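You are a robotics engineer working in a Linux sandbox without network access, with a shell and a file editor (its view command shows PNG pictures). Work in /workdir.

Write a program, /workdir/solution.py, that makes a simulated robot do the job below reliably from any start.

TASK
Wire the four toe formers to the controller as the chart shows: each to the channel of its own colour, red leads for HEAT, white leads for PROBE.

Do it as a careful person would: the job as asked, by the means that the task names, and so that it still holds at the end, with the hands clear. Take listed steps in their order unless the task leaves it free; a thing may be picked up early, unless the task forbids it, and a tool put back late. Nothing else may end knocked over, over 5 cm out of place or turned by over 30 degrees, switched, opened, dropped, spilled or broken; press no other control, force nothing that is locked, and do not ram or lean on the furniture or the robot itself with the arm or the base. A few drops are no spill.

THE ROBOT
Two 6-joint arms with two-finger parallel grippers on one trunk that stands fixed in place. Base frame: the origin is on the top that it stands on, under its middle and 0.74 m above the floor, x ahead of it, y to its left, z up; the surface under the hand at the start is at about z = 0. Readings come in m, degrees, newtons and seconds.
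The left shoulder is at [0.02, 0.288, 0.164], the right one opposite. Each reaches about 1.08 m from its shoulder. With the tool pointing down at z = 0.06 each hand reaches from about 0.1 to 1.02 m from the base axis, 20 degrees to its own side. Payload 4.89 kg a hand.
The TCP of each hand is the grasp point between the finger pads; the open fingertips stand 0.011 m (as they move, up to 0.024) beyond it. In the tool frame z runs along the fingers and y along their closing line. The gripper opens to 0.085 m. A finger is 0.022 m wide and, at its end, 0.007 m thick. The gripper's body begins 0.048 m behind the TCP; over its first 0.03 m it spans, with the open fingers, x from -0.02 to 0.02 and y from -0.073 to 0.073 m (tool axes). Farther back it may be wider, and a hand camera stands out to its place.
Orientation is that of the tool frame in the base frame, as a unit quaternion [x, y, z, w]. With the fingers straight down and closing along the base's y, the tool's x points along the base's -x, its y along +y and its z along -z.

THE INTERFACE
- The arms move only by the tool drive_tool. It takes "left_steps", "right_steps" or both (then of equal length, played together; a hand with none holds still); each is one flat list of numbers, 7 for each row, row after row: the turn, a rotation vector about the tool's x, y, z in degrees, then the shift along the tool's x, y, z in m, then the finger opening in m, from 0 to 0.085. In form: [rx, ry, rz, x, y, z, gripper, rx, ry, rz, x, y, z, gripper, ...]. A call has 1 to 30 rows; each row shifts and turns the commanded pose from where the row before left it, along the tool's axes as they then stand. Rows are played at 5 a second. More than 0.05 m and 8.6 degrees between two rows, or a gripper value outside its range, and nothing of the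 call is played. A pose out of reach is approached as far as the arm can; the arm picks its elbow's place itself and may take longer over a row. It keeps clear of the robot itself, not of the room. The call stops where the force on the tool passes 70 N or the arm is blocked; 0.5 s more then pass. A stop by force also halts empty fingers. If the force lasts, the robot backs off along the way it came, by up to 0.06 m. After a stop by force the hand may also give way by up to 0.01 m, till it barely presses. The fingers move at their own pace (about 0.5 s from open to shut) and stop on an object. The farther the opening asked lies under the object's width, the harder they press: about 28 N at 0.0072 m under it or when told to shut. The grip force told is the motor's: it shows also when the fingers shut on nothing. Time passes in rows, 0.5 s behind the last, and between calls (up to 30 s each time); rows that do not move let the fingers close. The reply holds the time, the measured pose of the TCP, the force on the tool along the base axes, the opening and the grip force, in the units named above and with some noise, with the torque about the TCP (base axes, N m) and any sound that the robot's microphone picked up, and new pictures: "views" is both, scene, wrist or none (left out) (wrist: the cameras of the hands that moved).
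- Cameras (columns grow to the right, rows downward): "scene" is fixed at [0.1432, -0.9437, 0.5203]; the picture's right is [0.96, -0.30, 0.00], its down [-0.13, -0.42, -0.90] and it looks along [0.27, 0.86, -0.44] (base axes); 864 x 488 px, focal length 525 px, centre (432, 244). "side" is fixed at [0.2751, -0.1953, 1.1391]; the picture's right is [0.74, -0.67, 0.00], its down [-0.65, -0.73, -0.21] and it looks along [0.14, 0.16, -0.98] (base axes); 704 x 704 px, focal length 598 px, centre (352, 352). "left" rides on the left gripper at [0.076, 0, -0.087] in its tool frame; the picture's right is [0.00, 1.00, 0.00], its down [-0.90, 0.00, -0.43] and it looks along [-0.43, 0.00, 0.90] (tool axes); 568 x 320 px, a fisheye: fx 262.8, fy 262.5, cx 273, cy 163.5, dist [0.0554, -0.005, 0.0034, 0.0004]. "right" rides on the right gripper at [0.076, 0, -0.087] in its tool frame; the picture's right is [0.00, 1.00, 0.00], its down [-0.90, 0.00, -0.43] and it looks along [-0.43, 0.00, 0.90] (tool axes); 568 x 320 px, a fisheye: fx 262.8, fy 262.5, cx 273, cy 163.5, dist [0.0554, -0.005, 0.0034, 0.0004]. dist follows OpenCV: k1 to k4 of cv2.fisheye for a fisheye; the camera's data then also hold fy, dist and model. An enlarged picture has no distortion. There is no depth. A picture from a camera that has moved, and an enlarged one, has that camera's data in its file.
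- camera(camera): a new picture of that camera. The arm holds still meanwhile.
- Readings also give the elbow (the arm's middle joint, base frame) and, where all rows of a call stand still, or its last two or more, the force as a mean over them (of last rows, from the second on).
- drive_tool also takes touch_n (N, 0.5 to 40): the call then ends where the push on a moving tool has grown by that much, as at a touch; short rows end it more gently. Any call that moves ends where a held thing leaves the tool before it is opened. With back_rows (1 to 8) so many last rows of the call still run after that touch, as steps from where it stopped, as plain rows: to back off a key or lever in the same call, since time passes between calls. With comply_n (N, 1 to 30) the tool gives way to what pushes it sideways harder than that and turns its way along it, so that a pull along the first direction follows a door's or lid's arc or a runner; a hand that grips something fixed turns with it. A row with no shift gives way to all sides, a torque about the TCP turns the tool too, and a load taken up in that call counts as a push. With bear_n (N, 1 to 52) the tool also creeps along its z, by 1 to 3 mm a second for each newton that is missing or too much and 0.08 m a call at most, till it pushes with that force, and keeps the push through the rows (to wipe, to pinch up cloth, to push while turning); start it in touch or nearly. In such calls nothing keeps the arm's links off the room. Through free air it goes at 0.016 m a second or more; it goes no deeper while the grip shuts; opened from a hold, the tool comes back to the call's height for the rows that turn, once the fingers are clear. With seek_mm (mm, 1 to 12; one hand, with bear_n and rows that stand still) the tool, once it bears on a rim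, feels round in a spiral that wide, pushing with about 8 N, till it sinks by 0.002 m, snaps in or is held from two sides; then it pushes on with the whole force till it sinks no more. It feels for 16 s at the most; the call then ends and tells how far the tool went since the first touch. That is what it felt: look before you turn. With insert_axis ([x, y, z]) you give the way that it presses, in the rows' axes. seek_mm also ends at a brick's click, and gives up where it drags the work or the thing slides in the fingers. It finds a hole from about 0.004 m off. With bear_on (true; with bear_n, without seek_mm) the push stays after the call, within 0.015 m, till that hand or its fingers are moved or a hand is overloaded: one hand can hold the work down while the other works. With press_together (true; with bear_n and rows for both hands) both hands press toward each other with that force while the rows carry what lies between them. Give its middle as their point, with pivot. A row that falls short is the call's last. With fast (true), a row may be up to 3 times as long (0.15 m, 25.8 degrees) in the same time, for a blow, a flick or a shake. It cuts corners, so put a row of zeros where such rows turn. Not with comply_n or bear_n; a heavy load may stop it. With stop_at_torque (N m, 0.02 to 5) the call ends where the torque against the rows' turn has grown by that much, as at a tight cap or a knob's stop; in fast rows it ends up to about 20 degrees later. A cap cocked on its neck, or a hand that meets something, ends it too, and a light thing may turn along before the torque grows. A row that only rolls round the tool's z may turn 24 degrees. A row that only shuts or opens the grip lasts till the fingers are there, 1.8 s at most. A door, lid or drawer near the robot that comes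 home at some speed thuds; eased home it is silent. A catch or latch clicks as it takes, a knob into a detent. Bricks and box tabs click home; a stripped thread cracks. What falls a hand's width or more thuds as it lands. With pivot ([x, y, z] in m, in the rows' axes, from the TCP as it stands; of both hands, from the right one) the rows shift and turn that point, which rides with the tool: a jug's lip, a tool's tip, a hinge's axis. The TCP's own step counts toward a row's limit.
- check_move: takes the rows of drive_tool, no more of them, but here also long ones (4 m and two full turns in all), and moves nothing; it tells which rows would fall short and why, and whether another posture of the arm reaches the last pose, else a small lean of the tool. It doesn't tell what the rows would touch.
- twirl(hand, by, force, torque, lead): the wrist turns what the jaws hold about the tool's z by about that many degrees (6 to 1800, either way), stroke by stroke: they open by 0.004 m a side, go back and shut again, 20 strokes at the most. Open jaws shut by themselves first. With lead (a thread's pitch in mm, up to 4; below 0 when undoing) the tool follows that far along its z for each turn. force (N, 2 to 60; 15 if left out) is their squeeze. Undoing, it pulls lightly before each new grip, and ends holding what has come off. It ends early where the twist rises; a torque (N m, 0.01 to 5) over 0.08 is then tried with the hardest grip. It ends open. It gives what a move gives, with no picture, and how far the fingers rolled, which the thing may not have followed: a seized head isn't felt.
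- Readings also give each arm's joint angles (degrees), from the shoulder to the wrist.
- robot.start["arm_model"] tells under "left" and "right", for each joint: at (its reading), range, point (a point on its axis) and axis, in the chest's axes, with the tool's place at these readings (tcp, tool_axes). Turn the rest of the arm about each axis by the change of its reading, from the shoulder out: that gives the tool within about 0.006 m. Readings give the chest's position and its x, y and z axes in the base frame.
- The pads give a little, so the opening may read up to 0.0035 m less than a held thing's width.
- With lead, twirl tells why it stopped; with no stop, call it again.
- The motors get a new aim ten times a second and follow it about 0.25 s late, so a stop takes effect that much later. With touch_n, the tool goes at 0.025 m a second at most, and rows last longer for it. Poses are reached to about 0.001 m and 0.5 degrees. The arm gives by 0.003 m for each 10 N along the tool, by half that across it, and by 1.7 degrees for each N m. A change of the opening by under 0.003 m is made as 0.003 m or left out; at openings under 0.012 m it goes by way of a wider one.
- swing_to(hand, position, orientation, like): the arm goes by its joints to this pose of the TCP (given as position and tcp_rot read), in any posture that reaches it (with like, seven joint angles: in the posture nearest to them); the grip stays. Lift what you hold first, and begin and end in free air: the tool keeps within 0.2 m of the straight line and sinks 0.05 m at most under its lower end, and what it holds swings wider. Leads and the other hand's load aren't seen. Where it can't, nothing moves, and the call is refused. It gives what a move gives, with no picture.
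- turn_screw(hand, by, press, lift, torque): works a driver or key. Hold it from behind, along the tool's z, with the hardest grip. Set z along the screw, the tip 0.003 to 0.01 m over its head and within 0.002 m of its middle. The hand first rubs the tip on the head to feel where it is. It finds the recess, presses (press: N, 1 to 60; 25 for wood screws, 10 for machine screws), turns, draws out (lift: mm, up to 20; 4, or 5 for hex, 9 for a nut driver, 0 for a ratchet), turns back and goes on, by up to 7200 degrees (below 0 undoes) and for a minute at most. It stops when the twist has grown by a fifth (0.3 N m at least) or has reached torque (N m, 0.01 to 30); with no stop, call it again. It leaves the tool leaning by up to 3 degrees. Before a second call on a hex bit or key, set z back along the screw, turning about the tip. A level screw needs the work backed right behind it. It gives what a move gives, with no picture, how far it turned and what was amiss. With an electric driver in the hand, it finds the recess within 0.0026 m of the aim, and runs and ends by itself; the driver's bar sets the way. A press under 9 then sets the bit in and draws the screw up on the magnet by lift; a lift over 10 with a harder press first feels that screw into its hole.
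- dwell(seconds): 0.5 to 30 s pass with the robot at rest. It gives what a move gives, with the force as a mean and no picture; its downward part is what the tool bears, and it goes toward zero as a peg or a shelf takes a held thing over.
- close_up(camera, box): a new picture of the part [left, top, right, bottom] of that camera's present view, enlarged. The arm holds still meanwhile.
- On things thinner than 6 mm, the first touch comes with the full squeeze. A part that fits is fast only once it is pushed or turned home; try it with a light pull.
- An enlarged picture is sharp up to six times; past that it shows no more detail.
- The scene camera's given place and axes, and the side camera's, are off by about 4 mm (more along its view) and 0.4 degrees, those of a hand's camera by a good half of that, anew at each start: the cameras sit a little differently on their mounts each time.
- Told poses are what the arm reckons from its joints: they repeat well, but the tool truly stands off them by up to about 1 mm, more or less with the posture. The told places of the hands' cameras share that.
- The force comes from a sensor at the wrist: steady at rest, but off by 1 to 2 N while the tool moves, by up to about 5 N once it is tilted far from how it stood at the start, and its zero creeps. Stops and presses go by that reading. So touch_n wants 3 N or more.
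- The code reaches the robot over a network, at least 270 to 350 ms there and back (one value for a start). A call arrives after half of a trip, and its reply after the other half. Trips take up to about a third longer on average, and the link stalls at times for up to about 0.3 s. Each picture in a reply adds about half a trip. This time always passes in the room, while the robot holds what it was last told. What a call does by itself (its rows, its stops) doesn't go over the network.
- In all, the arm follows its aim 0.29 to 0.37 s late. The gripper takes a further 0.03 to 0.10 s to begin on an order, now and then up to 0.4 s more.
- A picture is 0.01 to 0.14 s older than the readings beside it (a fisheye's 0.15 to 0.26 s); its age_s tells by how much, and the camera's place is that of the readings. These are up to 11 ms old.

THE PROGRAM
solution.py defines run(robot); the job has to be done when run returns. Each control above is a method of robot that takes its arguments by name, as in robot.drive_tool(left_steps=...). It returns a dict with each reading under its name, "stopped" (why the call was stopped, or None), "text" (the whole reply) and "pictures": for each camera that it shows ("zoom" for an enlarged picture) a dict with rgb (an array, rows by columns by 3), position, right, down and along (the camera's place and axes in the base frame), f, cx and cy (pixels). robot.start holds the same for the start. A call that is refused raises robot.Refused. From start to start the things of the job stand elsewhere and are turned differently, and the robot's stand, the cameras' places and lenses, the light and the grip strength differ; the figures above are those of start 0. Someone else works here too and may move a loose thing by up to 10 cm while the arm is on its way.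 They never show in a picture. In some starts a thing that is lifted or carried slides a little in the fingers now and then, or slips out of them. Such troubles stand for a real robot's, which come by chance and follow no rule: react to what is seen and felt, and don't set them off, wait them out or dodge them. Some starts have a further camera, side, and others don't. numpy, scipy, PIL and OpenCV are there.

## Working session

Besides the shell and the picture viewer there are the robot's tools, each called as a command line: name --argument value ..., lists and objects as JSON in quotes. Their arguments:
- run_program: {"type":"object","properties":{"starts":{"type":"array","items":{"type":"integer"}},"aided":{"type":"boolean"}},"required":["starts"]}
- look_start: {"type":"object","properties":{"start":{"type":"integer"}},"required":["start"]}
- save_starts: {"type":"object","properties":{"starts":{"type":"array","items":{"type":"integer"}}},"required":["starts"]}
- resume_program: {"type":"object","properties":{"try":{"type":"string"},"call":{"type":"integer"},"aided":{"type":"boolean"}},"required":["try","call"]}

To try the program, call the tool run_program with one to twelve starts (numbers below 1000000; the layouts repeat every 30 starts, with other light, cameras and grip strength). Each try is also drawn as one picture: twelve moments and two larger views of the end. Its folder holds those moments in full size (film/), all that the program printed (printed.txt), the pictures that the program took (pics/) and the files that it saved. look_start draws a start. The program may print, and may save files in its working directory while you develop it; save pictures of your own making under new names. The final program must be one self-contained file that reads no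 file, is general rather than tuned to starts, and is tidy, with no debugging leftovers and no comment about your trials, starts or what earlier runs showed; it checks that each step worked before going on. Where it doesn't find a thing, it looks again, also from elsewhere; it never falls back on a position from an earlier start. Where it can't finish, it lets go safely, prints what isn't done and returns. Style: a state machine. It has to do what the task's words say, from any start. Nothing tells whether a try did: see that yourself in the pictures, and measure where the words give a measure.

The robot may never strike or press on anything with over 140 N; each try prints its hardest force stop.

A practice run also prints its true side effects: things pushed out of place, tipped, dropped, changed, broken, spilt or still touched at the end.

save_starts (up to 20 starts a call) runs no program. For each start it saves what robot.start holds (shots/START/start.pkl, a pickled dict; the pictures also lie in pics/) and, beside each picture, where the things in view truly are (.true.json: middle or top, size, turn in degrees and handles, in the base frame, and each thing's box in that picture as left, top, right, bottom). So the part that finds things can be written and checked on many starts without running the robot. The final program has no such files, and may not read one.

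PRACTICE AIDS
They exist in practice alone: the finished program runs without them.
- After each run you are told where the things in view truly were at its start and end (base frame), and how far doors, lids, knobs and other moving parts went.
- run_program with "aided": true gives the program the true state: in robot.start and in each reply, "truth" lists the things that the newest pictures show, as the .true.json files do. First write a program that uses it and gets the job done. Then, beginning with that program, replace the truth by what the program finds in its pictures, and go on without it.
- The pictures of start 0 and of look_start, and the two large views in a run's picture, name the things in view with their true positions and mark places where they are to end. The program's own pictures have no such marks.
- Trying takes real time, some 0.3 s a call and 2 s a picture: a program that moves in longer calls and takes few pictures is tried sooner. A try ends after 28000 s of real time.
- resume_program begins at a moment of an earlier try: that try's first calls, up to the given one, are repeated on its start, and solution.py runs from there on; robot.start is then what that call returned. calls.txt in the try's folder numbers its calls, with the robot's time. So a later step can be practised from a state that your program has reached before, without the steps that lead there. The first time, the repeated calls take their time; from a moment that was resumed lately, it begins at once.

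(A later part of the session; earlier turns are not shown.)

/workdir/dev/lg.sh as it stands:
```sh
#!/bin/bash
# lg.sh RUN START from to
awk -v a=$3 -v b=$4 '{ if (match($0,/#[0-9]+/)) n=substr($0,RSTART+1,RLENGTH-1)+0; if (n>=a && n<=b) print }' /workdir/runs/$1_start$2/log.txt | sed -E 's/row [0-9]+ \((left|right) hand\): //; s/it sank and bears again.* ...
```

View /workdir/v/a.png

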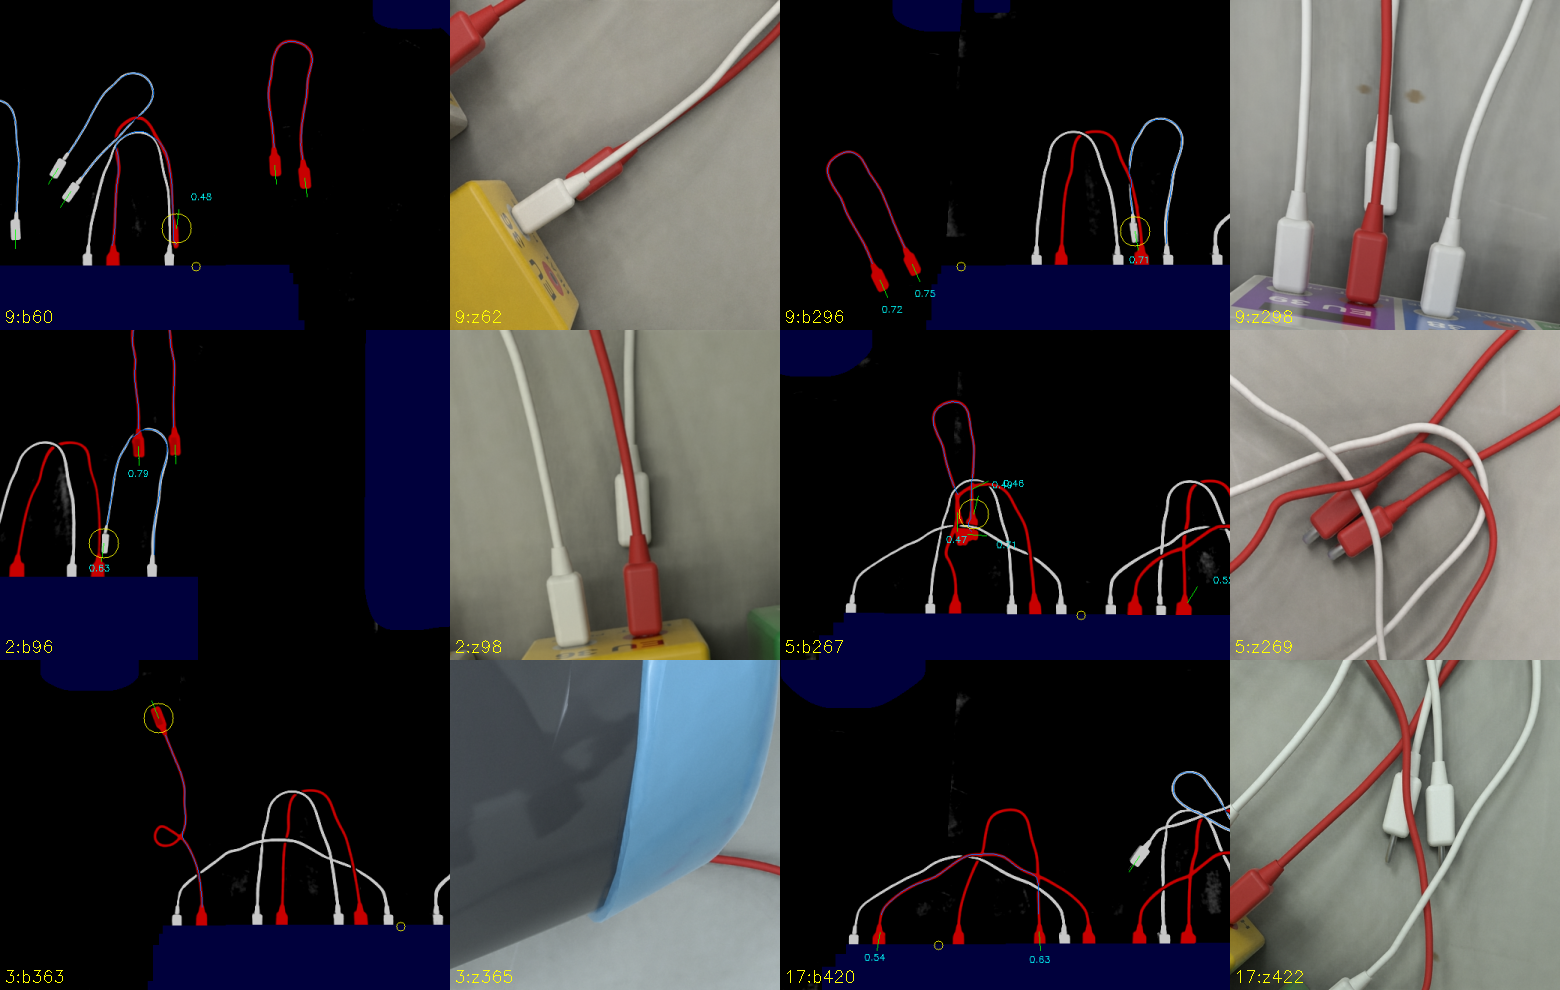

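```bash
cd /workdir && dev/lg.sh 010 3 122 137 | grep -v "^[SC]"; dev/lg.sh 010 3 305 322 | grep -v "^[SC]";  python3 dev/sh.py -s 300 -c 4 010:3:b120,b137,b260,b275 010:3:b305,b320,b335,b363 010:2:b254,b272,b290,b310 010:5:b218,b234,b250,b267
```

```text
  -> green HEAT 2nd [324.5 226.1] 58 0.83 to [468.8 327.9]
INSPECT #123 t251
   #124 l n10  tip[364.6 289.5 226.6] F[-0.1  0.6  0.7] w26.3 
TUG #125 t256
!! green HEAT: the plug is hemmed in; pulling it clear
   #126 check left hand would fall short: row 4 (row 4: the arm would meet the robot's body; short by 0.018 m and 10.0 degre
   #127 check left hand would fall short: row 4 (row 4: the arm would meet the robot's body; short by 0.021 m and 11.0 degre
   #129 l n8  tip[273.5 131.6  19. ] F[-0.3 -0.6  0.6] w18.5 
   #130 l n6 touch tip[274.1 131.1   3.5] F[0.  0.5 1.2] w18.5 the force on the tool changed by as much as was asked; the c
   #131 l n1  tip[274.  131.1   3.5] F[0.  0.1 0.7] w18.5 
   #132 l n2  tip[274.2 131.1   4. ] F[-0.3 -0.3  1.5] w2.5 
   #133 l n17 touch tip[248.7 249.2   8.8] F[ 0.4 -0.7  0. ] w2.5 the force on the tool changed by as much as was asked; the 
   #134 l n2  tip[248.7 249.    8.7] F[-0.3  0.5 -0.2] w15.7 
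   #135 l n3  tip[248.2 249.5  39.1] F[-0.2  0.1 -0.6] w15.7 
   #136 l n12  tip[369.5 269.8 394.2] F[-0.2  0.5  0.3] w84.8 
  -> blue HEAT 2nd [ 427.7 -316.5] -53 0.85 to [470.1   3.2]
INSPECT #306 t599
   #307 r n9  tip[ 474.3 -375.9  227.3] F[0.4 0.2 0.1] w26.0 
TUG #308 t604
!! blue HEAT: the plug is hemmed in; pulling it clear
   #309 check right hand would fall short: row 3 (row 3: the arm would meet the robot's body; short by 0.033 m and 9.0 degre
   #311 r n9  tip[ 341.9 -208.9   19.9] F[0.2 0.  0.2] w17.9 
   #312 r n6 touch tip[ 342.3 -209.     3.7] F[ 0.8 -0.4  1.5] w17.9 the force on the tool changed by as much as was asked; the 
   #313 r n1  tip[ 342.3 -208.9    3.7] F[ 0.9 -0.3  0.9] w17.9 
   #314 r n2  tip[ 342.3 -208.9    3.6] F[ 0.7 -0.2  0.4] w2.8 
   #315 r n19 touch tip[ 272.6 -333.1    8. ] F[ 2.2  1.3 -0.7] w2.8 the force on the tool changed by as much as was asked; the
   #316 r n2  tip[ 273.3 -333.3    8.4] F[ 4.5  3.2 -0.4] w15.7 
   #317 r n3  tip[ 273.4 -332.8   38.3] F[ 4.6  2.3 -2.1] w15.7 
   #318 r n12  tip[ 369.3 -230.4  394.6] F[ 0.  -0.3 -0.1] w84.8  heard: pop
  -> blue HEAT 1st [ 172.6 -384.4] 132 0.77 to [470.1   3.2]
INSPECT #320 t627
   #321 r n10  tip[ 209.3 -319.3  227. ] F[ 0.7 -0.1  0.4] w26.3 
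```

View /workdir/v/a.png

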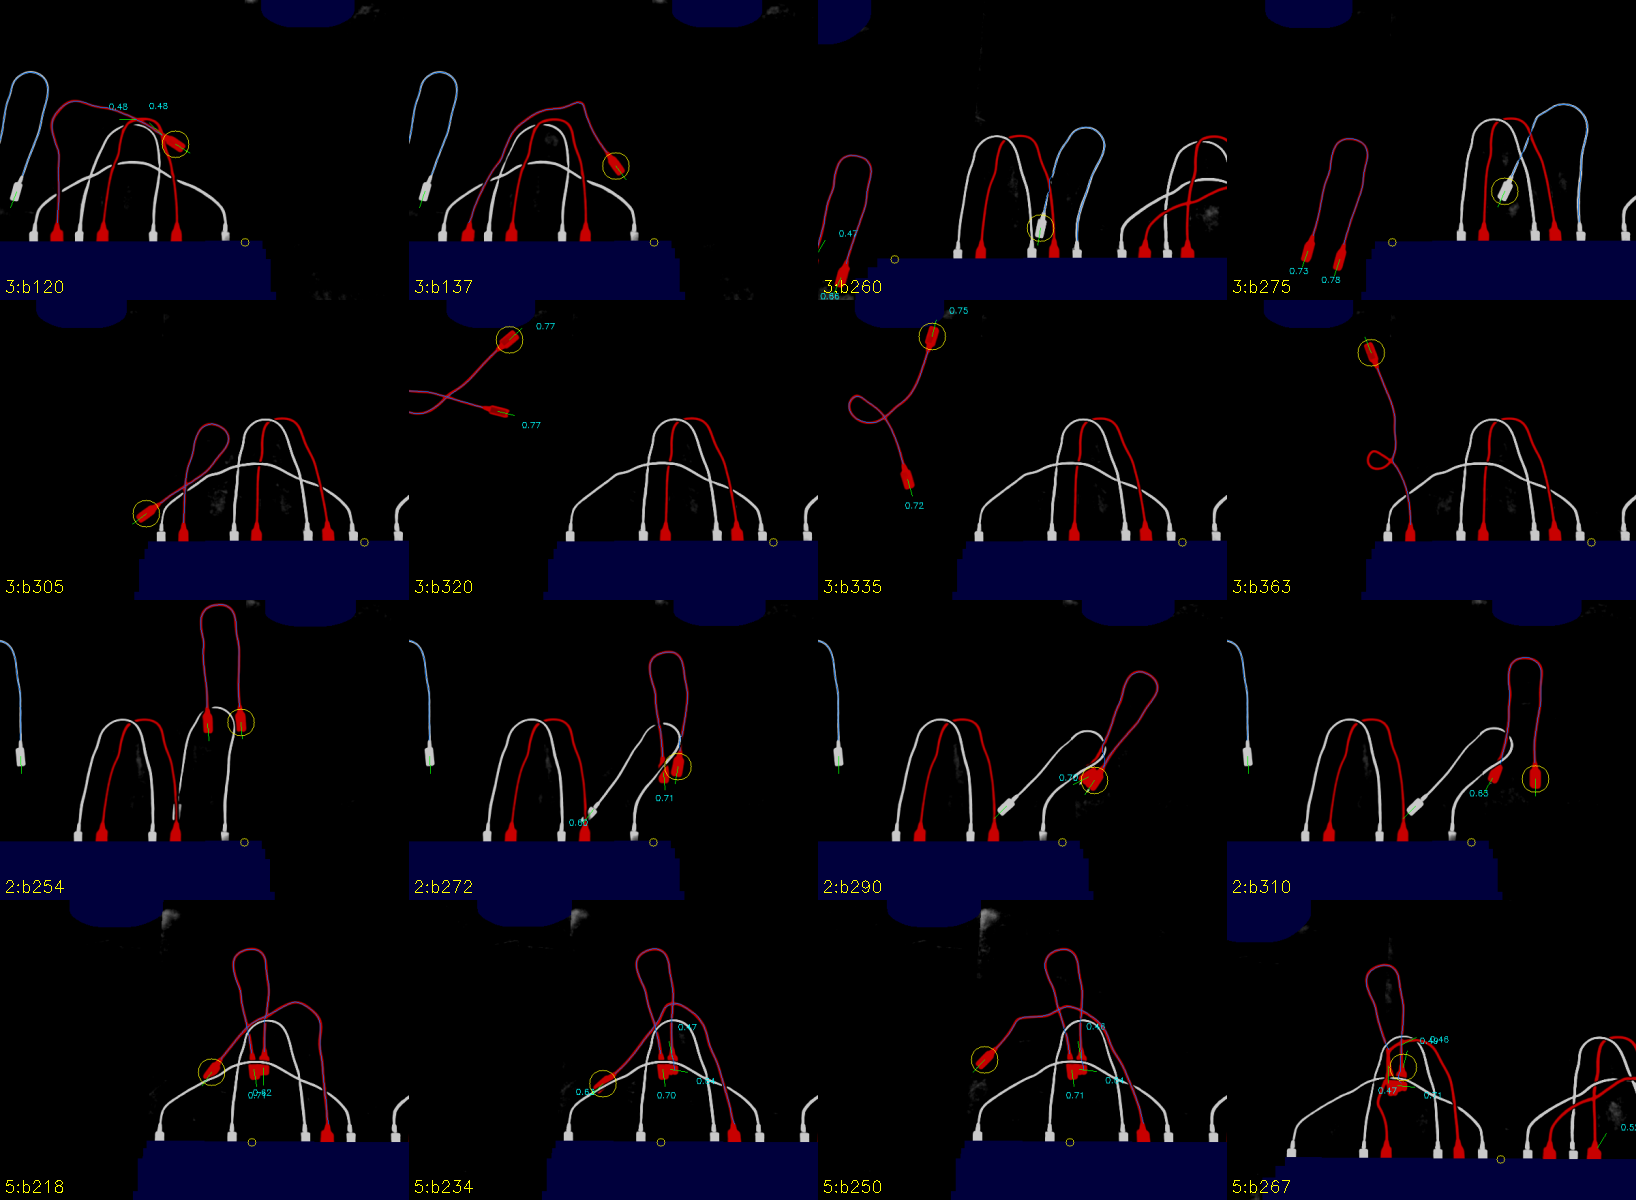

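```bash
cd /workdir; ls; ls dev src runs; wc -l src/*; cat src/a_head.py src/b_geom.py
```

```text
__pycache__
dev
pics
runs
shots
solution.py
src
start0
v
dev:
base0.py
build.sh
cal0.py
cal1.py
e_ins.py
ex1.py
ex2.py
ex3.py
exlib.py
g1.py
g2.py
hooks.py
lg.sh
mk.sh
mont.py
offs.pkl
sh.py
show1.py
sol.py
sum.sh
t_bench.py
t_cal2.py
t_cal3.py
t_off.py
t_ports.py
t_w.py
util.py

runs:
002_start0
003_start0
004_start0
005_start0
006_start0
006_start1
006_start2
006_start3
007_start0
007_start10
007_start13
007_start14
007_start15
007_start17
007_start18
007_start19
007_start2
007_start3
007_start5
007_start9
008_start18
008_start2
008_start5
008_start9
009_start2
010_start0
010_start17
010_start2
010_start3
010_start5
010_start9

src:
a_head.py
b_geom.py
c_calib.py
d_panel.py
e_bench.py
f_arm.py
g_job.py
   40 src/a_head.py
   80 src/b_geom.py
   35 src/c_calib.py
  115 src/d_panel.py
  219 src/e_bench.py
  163 src/f_arm.py
  465 src/g_job.py
 1117 total
"""Wires four toe formers to the controller channels of their own colours.

Red leads join the HEAT sockets, white leads the PROBE sockets. The hand cameras find
the sockets, the plugs and the run of each lead; a state machine then takes the plugs
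one by one from the bench to their sockets. Lengths are in m, angles in degrees.
"""
import itertools
from dataclasses import dataclass
from enum import Enum, auto

import cv2
import numpy as np
from scipy.ndimage import map_coordinates
from scipy.spatial.transform import Rotation

UP = np.array([0.0, 0.0, 1.0])
FORMERS = 4
KINDS = ("red", "white")
SOCKET_NAME = {"red": "HEAT", "white": "PROBE"}

# Plugs and leads.
BODY_LENGTH, BODY_WIDTH, PLUG_TOP, BOOT_LENGTH = 0.028, 0.014, 0.014, 0.010
PIN_LENGTH = {"red": 0.010, "white": 0.014}
CABLE_LENGTH = 0.33
SINGLE_COST = 10.0      # of leaving a plug without a mate, in the units of Bench.trace

# Controller and formers.
SOCKET_HEIGHT, SOCKET_PITCH, SEAT_DEPTH = 0.035, 0.030, 0.002
HOLE_RADIUS = {"red": 0.0030, "white": 0.0020}

# Gripper: the pads' size, and how far they reach past the TCP when nearly shut.
PAD_HALF_WIDTH, PAD_THICKNESS, PAD_LENGTH, PAD_REACH = 0.011, 0.007, 0.037, 0.0236

# Handling.
WORK_TILT = 12.0        # keeps the gripper's body off the controller while a plug goes in
TIP_HEIGHT = 0.0045     # fingertips pass over a cable that lies on the bench
CARRY_HEIGHT = 0.065    # a carried plug passes over those already plugged in
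PUSH_FORCE = 26.0
CLOSE_EYE, SURVEY_EYE = 0.337, 0.505
MAX_SETBACKS = 14       # for one lead


# ---------------------------------------------------------------- geometry

def heading_axes(yaw):
    """The level unit vectors along and to the left of a heading."""
    c, s = np.cos(np.radians(yaw)), np.sin(np.radians(yaw))
    return np.array([c, s, 0.0]), np.array([-s, c, 0.0])


def yaw_of(vector):
    return float(np.degrees(np.arctan2(vector[1], vector[0])))


def wrap(angle):
    return (angle + 180.0) % 360.0 - 180.0


def at_height(point, z):
    return np.array([point[0], point[1], z])


def gap(a, b):
    """The distance between two points as seen from above."""
    return float(np.hypot(a[0] - b[0], a[1] - b[1]))


def lattice(*axes):
    """All combinations of the given coordinates, one point to a row."""
    return np.stack(np.meshgrid(*axes, indexing="ij"), -1).reshape(-1, len(axes))


def span(low, high, step):
    return np.linspace(low, high, int(round((high - low) / step)) + 1)


def tool_rotation(yaw=0.0, tilt=0.0):
    """Fingers down, camera behind them; `tilt` swings the fingertips towards the heading."""
    return Rotation.from_euler("ZY", [yaw, -tilt], degrees=True) * Rotation.from_quat([0, 1, 0, 0])


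def sample(image, uv):
    """Values of a one-channel image at (column, row) positions."""
    return map_coordinates(image, [uv[..., 1], uv[..., 0]], order=1, mode="nearest")


def blur(image, sigma):
    return cv2.GaussianBlur(image, (0, 0), sigma)


class Picture:
    """An enlarged (undistorted) picture with its camera."""

    def __init__(self, data, shift=0.0):
        self.rgb = data["rgb"].astype(np.float32) + 4.0
        self.position = np.array(data["position"], float) + shift
        self.axes = np.array([data["right"], data["down"], data["along"]], float)
        self.focal, self.centre = data["f"], np.array([data["cx"], data["cy"]]) - 0.5

    def project(self, points):
        q = (points - self.position) @ self.axes.T
        return self.centre + self.focal * q[..., :2] / np.maximum(q[..., 2:], 1e-3)

    def on_plane(self, uv, point, normal):
        """Where the ray through a pixel meets a plane."""
        ray = np.append((np.asarray(uv) - self.centre) / self.focal, 1.0) @ self.axes
        return self.position + ray * ((point - self.position) @ normal) / (ray @ normal)

    def warp(self, points):
        """The colours at a grid of points, and which of them lie within the picture."""
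        uv = self.project(points).astype(np.float32)
        inside = np.all((uv >= 1) & (uv <= np.array(self.rgb.shape[1::-1]) - 2), axis=-1)
        return cv2.remap(self.rgb, uv[..., 0], uv[..., 1], cv2.INTER_LINEAR,
                         borderMode=cv2.BORDER_REPLICATE), inside


def redness(rgb):
    """About 1 on red plastic and 0 on all other colours here."""
    ratio = np.log(rgb[..., 0] / np.maximum(rgb[..., 1], rgb[..., 2]))
    return np.clip((ratio - 0.25) / 0.5, 0, 1)
```

```bash
cd /workdir; cat src/e_bench.py
```

```text
# ---------------------------------------------------------------- plugs and leads

@dataclass(eq=False)
class Plug:
    """A plug as seen from above: the middle of its body and where its pin points."""
    kind: str
    centre: np.ndarray
    yaw: float
    score: float = 1.0
    cable: np.ndarray = None    # its cable's run from the tail on, where that has been traced

    def at(self, along, across=0.0):
        ahead, left = heading_axes(self.yaw)
        return self.centre + np.multiply.outer(along, ahead) + np.multiply.outer(across, left)

    @property
    def tail(self):
        return self.at(-BODY_LENGTH / 2 - BOOT_LENGTH)

    def local(self, points):
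        """How far points lie ahead of the middle, and how far to its left."""
        ahead, left = heading_axes(self.yaw)
        return (points - self.centre) @ ahead, (points - self.centre) @ left

    def outline(self):
        """Points on top of the body, the boot and the pin."""
        body = lattice(span(-0.013, 0.013, 0.0026), [-0.006, 0, 0.006])
        slim = np.concatenate([span(-0.024, -0.016, 0.004), span(0.016, 0.014 + PIN_LENGTH[self.kind], 0.004)])
        return np.concatenate([self.at(*body.T) + PLUG_TOP / 2 * UP, self.at(slim) + 0.003 * UP])


class Bench:
    """A part of the bench seen from one place: maps of how red and how white each spot of it is."""

    def __init__(self, pictures, low, high, step, row):
        self.low, self.step, self.eye = np.array(low[:2]), step, pictures[0].position
        xs, ys = (np.arange(low[i], high[i], step) for i in (0, 1))
        self.grid = lattice(xs, ys, [PLUG_TOP / 2]).reshape(len(xs), len(ys), 3)
        self.maps = {kind: np.zeros(self.grid.shape[:2], np.float32) for kind in KINDS}
        self.seen = np.zeros(self.grid.shape[:2], bool)
        open_bench = ~row.hides(self.grid, self.eye)
        for picture in pictures:
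            rgb, inside = picture.warp(self.grid)
            inside &= open_bench
            if not inside.any():
                continue
            red, white, on_bench = self.colours(blur(rgb, 0.6), inside)
            fresh = on_bench & ~self.seen
            self.maps["red"][fresh], self.maps["white"][fresh] = red[fresh], white[fresh]
            self.seen |= fresh

    def colours(self, rgb, inside):
        """How red and how much paler than the bench round about each spot is, and which spots show the bench."""
        def local_median(image):
            small = cv2.resize(image, None, fx=self.step / 0.002, fy=self.step / 0.002, interpolation=cv2.INTER_AREA)
            level = cv2.medianBlur(np.clip(small, 1, 250).astype(np.uint8), 35).astype(np.float32)
            return cv2.resize(blur(level, 3.0), image.shape[::-1])

        red, pale = redness(rgb), rgb.min(-1)
        usual = np.median(pale[inside])
        level = local_median(np.where(inside & (red < 0.1), pale, usual))
        reach = int(0.04 / self.step) | 1
        off_bench = cv2.dilate((level < 0.6 * usual).astype(np.uint8), np.ones((reach, reach))) > 0
        level = local_median(np.where(inside & (pale > 0.92 * level), pale, level))
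        full = np.minimum(0.2, 0.6 * np.log(259 / level))
        return red, np.clip((np.log(pale / level) / full - 0.25) / 0.75, 0, 1), inside & ~off_bench

    def value(self, image, points):
        uv = (points[..., 1::-1] - self.low[::-1]) / self.step
        return map_coordinates(image, [uv[..., 1], uv[..., 0]], order=1, mode="constant")

    def flatten(self, point):
        """Where a raised point appears in the maps."""
        return self.eye + (point - self.eye) * (self.eye[2] - PLUG_TOP / 2) / (self.eye[2] - point[..., 2:])

    def plug_score(self, kind, poses):
        """How well a plug's outline fits at each (x, y, yaw)."""
        turn = np.radians(poses[:, 2:])
        ahead, left = np.hstack([np.cos(turn), np.sin(turn)]), np.hstack([-np.sin(turn), np.cos(turn)])
        slant = (poses[:, :2] - self.eye[:2]) / self.eye[2]
        flanks = 0.4 * PLUG_TOP * np.abs(np.column_stack([(slant * ahead).sum(1), (slant * left).sum(1)]))

        def part(along, across, outside=False):
            local = lattice(along, across) / 1000
            local = local + (outside or kind == "red") * np.sign(local) * flanks[:, None]
            points = poses[:, None, :2] + local[..., :1] * ahead[:, None] + local[..., 1:] * left[:, None]
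            return self.value(self.maps[kind], points).mean(1)

        body = part([-12.5, -8, -4, 0, 4, 8, 12.5], [-5.5, -2, 2, 5.5])
        sides = part([-12, -6, 0, 6, 12], [-8.5, 8.5], True)
        ends = (part([15.5], [-6, -4, 4, 6], True) + part([-16, -18], [-6.5, 6.5], True)) / 2
        boot, pin = part([-16, -19, -22], [-1.5, 0, 1.5]), part([17, 20, 23], [-1.5, 0, 1.5], True)
        return 0.8 * body + 0.2 * boot - 0.3 * sides - 0.3 * ends - 0.1 * pin

    def find_plugs(self, kind):
        """The plugs of one colour that lie on the bench, the clearest first."""
        size = int(0.009 / self.step) | 1
        thick = cv2.blur(self.maps[kind], (size, size)) > 0.7
        stride = int(round(0.002 / self.step))
        spots = self.grid[::stride, ::stride][thick[::stride, ::stride], :2]
        yaws = np.arange(-180.0, 180.0, 10.0)
        poses = np.column_stack([np.repeat(spots, len(yaws), 0), np.tile(yaws, len(spots))])
        scores = self.plug_score(kind, poses)
        plugs = []
        while len(poses) and scores.max() > 0.35:
            near = poses[np.argmax(scores)] + lattice(*[span(-0.002, 0.002, 0.0004)] * 2, span(-9, 9, 1.5))
            fit = self.plug_score(kind, near)
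            x, y, yaw = near[fit > fit.max() - 0.02].mean(0)
            plug = Plug(kind, np.array([x, y, PLUG_TOP / 2]), wrap(yaw), float(fit.max()))
            if plug.score > 0.45:
                plugs.append(plug)
            local = np.abs((poses[:, :2] - [x, y]) @ np.array(heading_axes(yaw))[:, :2].T)
            keep = (local[:, 0] > 0.024) | (local[:, 1] > 0.012)
            poses, scores = poses[keep], scores[keep]
        return plugs

    def trace(self, start, ends):
        """Follows the cable of one plug. For each end: the cost of reaching it, and the way there."""
        own = blur(self.maps[start.kind], 0.001 / self.step)
        other = blur(self.maps[KINDS[1 - KINDS.index(start.kind)]], 0.001 / self.step)
        toll = np.clip(1 - own / 0.75, 0, 1) * np.where(self.seen, 1 - 0.8 * np.clip(2 * other, 0, 1), 0.5)
        stride, turns = 0.004, np.radians([0, -3, 3, -7, 7, -12, 12, -18, 18, -26, 26, -40, 40])
        tails = np.array([end.tail[:2] for end in ends])
        facing = np.radians([end.yaw for end in ends])
        paths, cost, open_way = start.tail[None, None, :2], np.zeros(1), None
        angle = np.radians([start.yaw + 180.0])
        best = [(np.inf, None)] * len(ends)
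        for count in range(1, int((CABLE_LENGTH + 0.04) / stride)):
            parent = np.repeat(np.arange(len(cost)), len(turns))
            bend = np.tile(turns, len(cost))
            angle = angle[parent] + bend
            place = paths[parent, -1] + stride * np.column_stack([np.cos(angle), np.sin(angle)])
            cost = cost[parent] + 1.0 - self.value(1 - toll, place) + 2.5 * bend ** 2
            order = np.argsort(cost)
            cells = np.column_stack([place / 0.002, angle % (2 * np.pi) / 0.2]).astype(int)[order]
            first = np.unique(cells @ [1 << 20, 1 << 8, 1], return_index=True)[1]
            keep = order[np.sort(first)[:300]]
            paths = np.concatenate([paths[parent[keep]], place[keep, None]], 1)
            angle, cost = angle[keep], cost[keep]
            if count * stride < CABLE_LENGTH:
                open_way = paths[0]
            miss = np.linalg.norm(paths[:, -1, None] - tails, axis=2)
            total = (cost[:, None] + (miss / 0.004) ** 2 + 4 * (1 - np.cos(angle[:, None] - facing))
                     + abs(count * stride - CABLE_LENGTH) / 0.008)
            for i, j in enumerate(total.argmin(0)):
                if total[j, i] < best[i][0]:
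                    best[i] = (float(total[j, i]), paths[j])
        return best, open_way

    def clutter(self, plug):
        """A map of everything but the given plug and the start of its cable."""
        along, across = plug.local(self.grid)
        slant = (plug.centre - self.eye) / self.eye[2]
        extra = 0.002 + PLUG_TOP / 2 * np.abs(np.array(heading_axes(plug.yaw)) @ slant)
        body = (np.abs(along) < BODY_LENGTH / 2 + extra[0]) & (np.abs(across) < BODY_WIDTH / 2 + extra[1])
        ends = (np.abs(along) < 0.03) & (np.abs(across) < np.where(along < 0, 0.004, 0.002) + extra[1])
        red = np.where((body | ends) & (plug.kind == "red"), 0, self.maps["red"])
        white = np.where((body & (plug.kind == "white")) | (ends & ~body), 0, self.maps["white"])
        return np.maximum(red, white) > 0.5

    def crowding(self, plug, along, opening):
        """The area in square mm that other things cover between and under the fingers of a grasp."""
        ahead, across = plug.local(self.grid[self.clutter(plug)])
        within = (np.abs(ahead - along) < PAD_HALF_WIDTH + 0.003) & (np.abs(across) < opening / 2 + 0.003)
        return within.sum() * (self.step * 1000) ** 2

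    def clearance(self, clutter):
        """A map of the distance to the nearest clutter or unseen spot."""
        return cv2.distanceTransform((self.seen & ~clutter).astype(np.uint8), cv2.DIST_L2, 3) * self.step

    def stroke(self, way, width):
        """A map of the band along a way."""
        band = np.zeros(self.seen.shape, np.uint8)
        pixels = ((way[:, 1::-1] - self.low[::-1]) / self.step).round().astype(np.int32)
        return cv2.polylines(band, [pixels], False, 1, int(width / self.step)) > 0

    def shows_seated(self, plug):
        """Whether a plug's colour shows where it would sit in its socket."""
        points = plug.at(*lattice(span(-0.013, -0.005, 0.002), [-0.004, -0.002, 0, 0.002, 0.004]).T)
        return self.value(self.maps[plug.kind], self.flatten(points + 0.005 * UP)).mean() > 0.3


def side_by_side(a, b):
    return gap(a.centre, b.centre) < 0.06 and abs(wrap(a.yaw - b.yaw)) < 25


def pairings(items, costs):
    """All ways to pair off the items, with their costs; an item may stay single."""
    if not items:
        yield 0.0, []
        return
    first, rest = items[0], items[1:]
    for cost, pairs in pairings(rest, costs):
        yield cost + SINGLE_COST, pairs
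    for other in rest:
        if costs[first, other] < 2 * SINGLE_COST:
            for cost, pairs in pairings([item for item in rest if item != other], costs):
                yield cost + costs[first, other], [(first, other)] + pairs


def find_leads(bench, plugs, known):
    """Pairs off plugs of one colour by their cables; `known` holds the places of earlier pairs."""
    traces = []
    for plug in plugs:
        ways, plug.cable = bench.trace(plug, plugs)
        traces.append(ways)
    costs = {}
    for i, j in itertools.combinations(range(len(plugs)), 2):
        a, b = plugs[i].centre, plugs[j].centre
        shift = min([max(gap(a, p), gap(b, q)) for pair in known for p, q in (pair, pair[::-1])], default=1.0)
        likely = max(side_by_side(plugs[i], plugs[j]), np.clip((0.06 - shift) / 0.04, 0, 1))
        costs[i, j] = min(traces[i][j][0], traces[j][i][0]) - 5.0 * likely
    pairs = min(pairings(list(range(len(plugs))), costs), key=lambda option: option[0])[1]
    for i, j in pairs:
        way = traces[i][j][1] if traces[i][j][0] < traces[j][i][0] else traces[j][i][1][::-1]
        plugs[i].cable, plugs[j].cable = way, way[::-1]
    return [(plugs[i], plugs[j]) for i, j in pairs]
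```

```bash
cd /workdir; cat src/f_arm.py; cat dev/hooks.py dev/mk.sh dev/build.sh
```

```text
# ---------------------------------------------------------------- arms

@dataclass
class Pose:
    """Where the hand is: the point between the fingertips, its heading and its tilt."""
    tip: np.ndarray
    yaw: float = 0.0
    tilt: float = 0.0

    @property
    def rotation(self):
        return tool_rotation(self.yaw, self.tilt)

    @property
    def tcp(self):
        return self.tip - self.rotation.apply([0, 0, PAD_REACH])

    def shifted(self, shift):
        return Pose(self.tip + shift, self.yaw, self.tilt)

    def at_height(self, z):
        return Pose(at_height(self.tip, z), self.yaw, self.tilt)

    def touches(self, points, opening):
        """Whether the hand would meet any of the points on its way down to this pose."""
        half = opening / 2
        sections = [(0.000, 0.005, 0.012, half + 0.008), (0.005, 0.012, 0.012, half + 0.012),     # from, to (up the
                    (0.012, 0.035, 0.014, half + 0.015), (0.035, 0.060, 0.019, half + 0.034),     # tool), half depth,
                    (0.060, 0.100, 0.022, 0.070), (0.100, 0.300, 0.045, 0.070)]                   # half width
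        for lift in (0.0, 0.03, 0.06):
            x, y, z = self.rotation.inv().apply(points - self.tip - lift * UP).T
            hit = (-z > 0.09) & (x > 0) & (x < 0.115) & (np.abs(y) < 0.03)
            for low, high, depth, width in sections:
                hit |= (low < -z) & (-z <= high) & (np.abs(x) < depth) & (np.abs(y) < width)
            if hit.any():
                return True
        return False


class Arm:
    """One arm with its gripper and hand camera. It keeps track of the commanded pose."""

    def __init__(self, robot, name):
        self.robot, self.name, self.reply = robot, name, robot.start
        self.side = 1 if name == "left" else -1
        self.position, self.rotation = self.measured()
        self.opening = 0.085
        self.lens = robot.start["pictures"][name]
        self.eye = self.rotation.inv().apply(self.lens["position"] - self.position)
        self.eye_axes = self.rotation.inv().apply([self.lens[axis] for axis in ("right", "down", "along")])
        self.eye_error = np.zeros(3)
        self.base = np.array(robot.start["chest position"]) + robot.start["arm_model"][name]["point"][0]

    def reading(self, key):
        return np.array(self.reply[f"{self.name}_{key}"], float)

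    @property
    def pose(self):
        """The commanded pose."""
        along, across = self.rotation.apply([[0, 0, 1], [0, 1, 0]])
        yaw = yaw_of(across) - 90.0
        tilt = np.degrees(np.arctan2(along @ heading_axes(yaw)[0], -along[2]))
        return Pose(self.position + PAD_REACH * along, wrap(yaw), tilt)

    def measured(self):
        return self.reading("position"), Rotation.from_quat(self.reading("tcp_rot"))

    @property
    def tip(self):
        position, rotation = self.measured()
        return position + rotation.apply([0, 0, PAD_REACH])

    @property
    def width(self):
        return float(self.reading("grip_width"))

    def rows(self, poses, stride, turn=8.0):
        """The rows that lead through the poses in straight lines."""
        rows, position, rotation = [], self.position, self.rotation
        for pose in poses:
            shift, spin = pose.tcp - position, (rotation.inv() * pose.rotation).as_rotvec()
            count = int(max(1, np.ceil(np.linalg.norm(shift) / stride), np.ceil(np.degrees(np.linalg.norm(spin)) / turn)))
            for _ in range(count):
                rows.append([*np.degrees(spin / count), *rotation.inv().apply(shift / count), self.opening])
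                rotation = rotation * Rotation.from_rotvec(spin / count)
            position = pose.tcp
        return rows

    def still(self, count):
        return [[0, 0, 0, 0, 0, 0, self.opening]] * count

    def steps(self, rows):
        return {f"{self.name}_steps": [float(value) for row in rows for value in row]}

    def drive(self, rows, **options):
        """Plays rows; tells whether they all ran."""
        for first in range(0, len(rows), 30):
            self.reply = self.robot.drive_tool(**self.steps(rows[first:first + 30]), views="none", **options)
            if self.reply["stopped"]:
                self.position, self.rotation = self.measured()
                return False
        return True

    def move(self, *poses, opening=None, stride=0.045, rest=1, **options):
        """Goes through the poses; tells whether the last one was reached."""
        if opening is not None:
            self.opening = opening
        if not self.drive(self.rows(poses, stride) + self.still(rest), **options):
            return False
        self.position, self.rotation = poses[-1].tcp, poses[-1].rotation
        position, rotation = self.measured()
        if np.linalg.norm(position - self.position) > 0.005 or (rotation.inv() * self.rotation).magnitude() > 0.05:
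            self.position, self.rotation = position, rotation
            return False
        return True

    def reaches(self, *poses):
        return "fall short" not in self.robot.check_move(**self.steps(self.rows(poses, 0.3, 60.0)))["text"]

    def grip(self, opening):
        self.opening = opening
        self.drive(self.still(2))

    def push(self, direction, force, search):
        """Presses along a direction and feels round for a hole; tells whether a snap was heard."""
        axis = [float(value) for value in self.rotation.inv().apply(direction)]
        self.drive(self.still(2), bear_n=force, seek_mm=search, insert_axis=axis)
        self.position, self.rotation = self.measured()
        return "snap" in self.reply["text"]

    def camera_over(self, point, height, yaw=0.0):
        """The upright pose that puts the hand camera straight above a point."""
        offset = tool_rotation(yaw).apply(self.eye - [0, 0, PAD_REACH])
        return Pose(at_height(point, height) - offset, yaw)

    def look(self, points):
        """An enlarged picture that just takes in the given points."""
        position, rotation = self.measured()
        q = (np.array(points, float) - position - rotation.apply(self.eye)) @ rotation.apply(self.eye_axes).T
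        flat = q[:, :2] / q[:, 2:]
        middle, half = (flat.min(0) + flat.max(0)) / 2, np.ptp(flat, axis=0).max() / 2
        edges = middle + [[-half, 0], [half, 0]]
        radius = np.linalg.norm(edges, axis=1, keepdims=True)
        angle = np.arctan(radius)
        bent = angle * np.polyval([*self.lens["dist"][::-1], 1.0], angle ** 2)
        pixels = edges / radius * bent * self.lens["f"] + [self.lens["cx"], self.lens["cy"]]
        height, width = self.lens["rgb"].shape[:2]
        row = int(np.clip(pixels[:, 1].mean(), 6, height - 6))
        box = [int(max(pixels[0, 0], 0)), row - 5, int(min(pixels[1, 0], width)), row + 5]
        reply = self.robot.close_up(camera=self.name, box=box)
        return Picture(reply["pictures"]["zoom"], rotation.apply(self.eye_error))

    def calibrate(self):
        """Finds where the hand camera truly sits; tells whether the fingers were made out."""
        position, rotation = self.measured()
        self.eye_error = np.zeros(3)
        picture = self.look(position + rotation.apply([[0, -0.035, 0.015], [0, 0.035, 0.015]]))
        error, contrast = camera_offset(picture, position, rotation, self.opening)
        if contrast > 0.2:
            self.eye_error = error
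        return contrast > 0.2


# ======== development hooks
import pickle, base64, time as _time
np.set_printoptions(precision=1, suppress=True, linewidth=200)
RESUME=None
class Proxy:
    def __init__(s,robot): s._r=robot; s.n=0; s.t=0; s.start=robot.start; s.Refused=robot.Refused
    def __getattr__(s,k):
        f=getattr(s._r,k)
        def g(**a):
            s.n+=1; r=f(**a); s.t=r.get('time',s.t)
            if k=='drive_tool':
                h='left' if 'left_steps' in a else 'right'
                p=np.array(r[h+'_position'])+Rotation.from_quat(r[h+'_tcp_rot']).apply([0,0,PAD_REACH])
                L('   #%d %s n%d %s tip%s F%s w%.1f'%(s.n,h[0],len(a[h+'_steps'])//7,','.join(x[:5] for x in a if x not in('views',h+'_steps','insert_axis','bear_n')),p*1e3,np.array(r[h+'_contact_force']),r[h+'_grip_width']*1e3),(r['stopped'] or '').split('): ')[-1].split(';')[0][:70],*[l.split(': ')[-1] for l in r['text'].split('\n') if l.startswith('heard') or 'went since' in l])
            if k=='check_move' and 'short' in r['text']: L('   #%d check'%s.n,r['text'][:110])
            return r
        return g
def L(*a):
    with open('log.txt','a') as f: print(*a,file=f)
def print(*a,file=None,**k):
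    import builtins
    if file is None: L('!!',*a)
    else: builtins.print(*a,file=file,**k)
def draw(B,W,plugs,name,ways=True):
    im=np.dstack([np.maximum(B.maps['red'],B.maps['white']),B.maps['white'],np.maximum(B.maps['white'],0.3*~B.seen)]); im=(im*200).astype(np.uint8).copy()
    px=lambda P:tuple(int(v) for v in ((np.array(P)[1::-1]-B.low[::-1])/B.step).round())
    for p in plugs:
        cv2.line(im,px(p.centre),px(p.at(0.025)),(0,255,0),1)
        if p.score<0.8: cv2.putText(im,'%.2f'%p.score,px(p.at(0.04,-0.015)),0,0.4,(0,255,255))
    if ways:
        for a,b in W.leads: cv2.polylines(im,[np.array([px(q) for q in a.cable])],False,(0,120,255),1)
    if W.step and ways: cv2.circle(im,px(W.step.plug.centre),20,(255,255,0)); cv2.circle(im,px(W.step.socket.place),6,(255,255,0))
    cv2.imwrite(name,im[...,::-1])
_cv=Wiring.close_view
def close_view(self,p,y):
    self._close=_cv(self,p,y); return self._close
Wiring.close_view=close_view
def run(robot):
    P=Proxy(robot)
    state=State.CALIBRATE
    if RESUME:
        d=pickle.loads(base64.b64decode(RESUME)); P.n=d['n']; P.start={**d['start'],**{k:v for k,v in robot.start.items() if k not in('pictures','arm_model')}}
        W=Wiring(P); state=State.SURVEY
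        for s in (1,-1): W.arms[s].__dict__.update(d['arms'][s])
        W.row=Row.__new__(Row); W.row.__dict__.update(d['row'])
        W.links=[Link(**{**l,'sockets':[Socket(**x) for x in l['sockets']]}) for l in d['links']]
        W.__dict__.update(d['w'])
    else: W=Wiring(P)
    st={k:v for k,v in P.start.items() if k!='pictures'}; st['pictures']={h:{**P.start['pictures'][h],'rgb':np.zeros((320,568,0))} for h in('left','right')}
    t00=_time.process_time()
    while state is not None:
        if state is State.SURVEY:
            pickle.dump(dict(n=P.n,start=st,arms={s:{k:v for k,v in a.__dict__.items() if k in('position','rotation','opening','eye','eye_axes','eye_error')} for s,a in W.arms.items()},
              row={k:v for k,v in W.row.__dict__.items() if k!='ports'},links=[{**l.__dict__,'sockets':[x.__dict__ for x in l.sockets]} for l in W.links],
              w={k:W.__dict__[k] for k in SAVED}),open('state_%03d.pkl'%P.n,'wb'))
        L('%s #%d t%.0f'%(state.name,P.n,P.t)); n0=P.n; old=state
        state=getattr(W,state.name.lower())()
        if old is State.CHOOSE:
            draw(W.bench,W,W.loose,'b_%03d.png'%n0)
            if W.step: L('  ->',W.step.link.name,'2nd' if W.step.anchor else '1st',W.step.plug.centre[:2]*1e3,round(W.step.plug.yaw),'%.2f'%W.step.plug.score,'to',W.step.socket.place[:2]*1e3)
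        if old is State.VERIFY and W.bench: draw(W.bench,W,[],'b_%03dv.png'%n0,False)
        if old is State.INSPECT:
            draw(W._close,W,[W.step.plug],'c_%03d.png'%n0,False)
            if state is State.TAKE: L('  grasp',W.step.plug.centre[:2]*1e3,round(W.step.plug.yaw),'along %.0f'%(W.step.plug.local(W.grasp.tip)[0]*1e3),W.opening,W.grasp.tilt)
    L('END filled',sum(s.filled for s in W.sockets()),'t%.0f'%P.t,'cpu %.0f'%(_time.process_time()-t00))
SAVED=('side','known_pairs','fruitless_looks','blocked','missed')
#!/bin/bash
# mk.sh [state.pkl]  -> solution.py with development hooks
cd /workdir; dev/build.sh; cat dev/sol.py dev/hooks.py > solution.py
if [ -n "$1" ]; then echo "RESUME='$(base64 -w0 $1)'" >> solution.py; fi
python3 -c "import solution" && python3 -m pyflakes dev/sol.py 2>/dev/null
#!/bin/bash
cd /workdir; cat src/[a-y]_*.py > dev/sol.py
```

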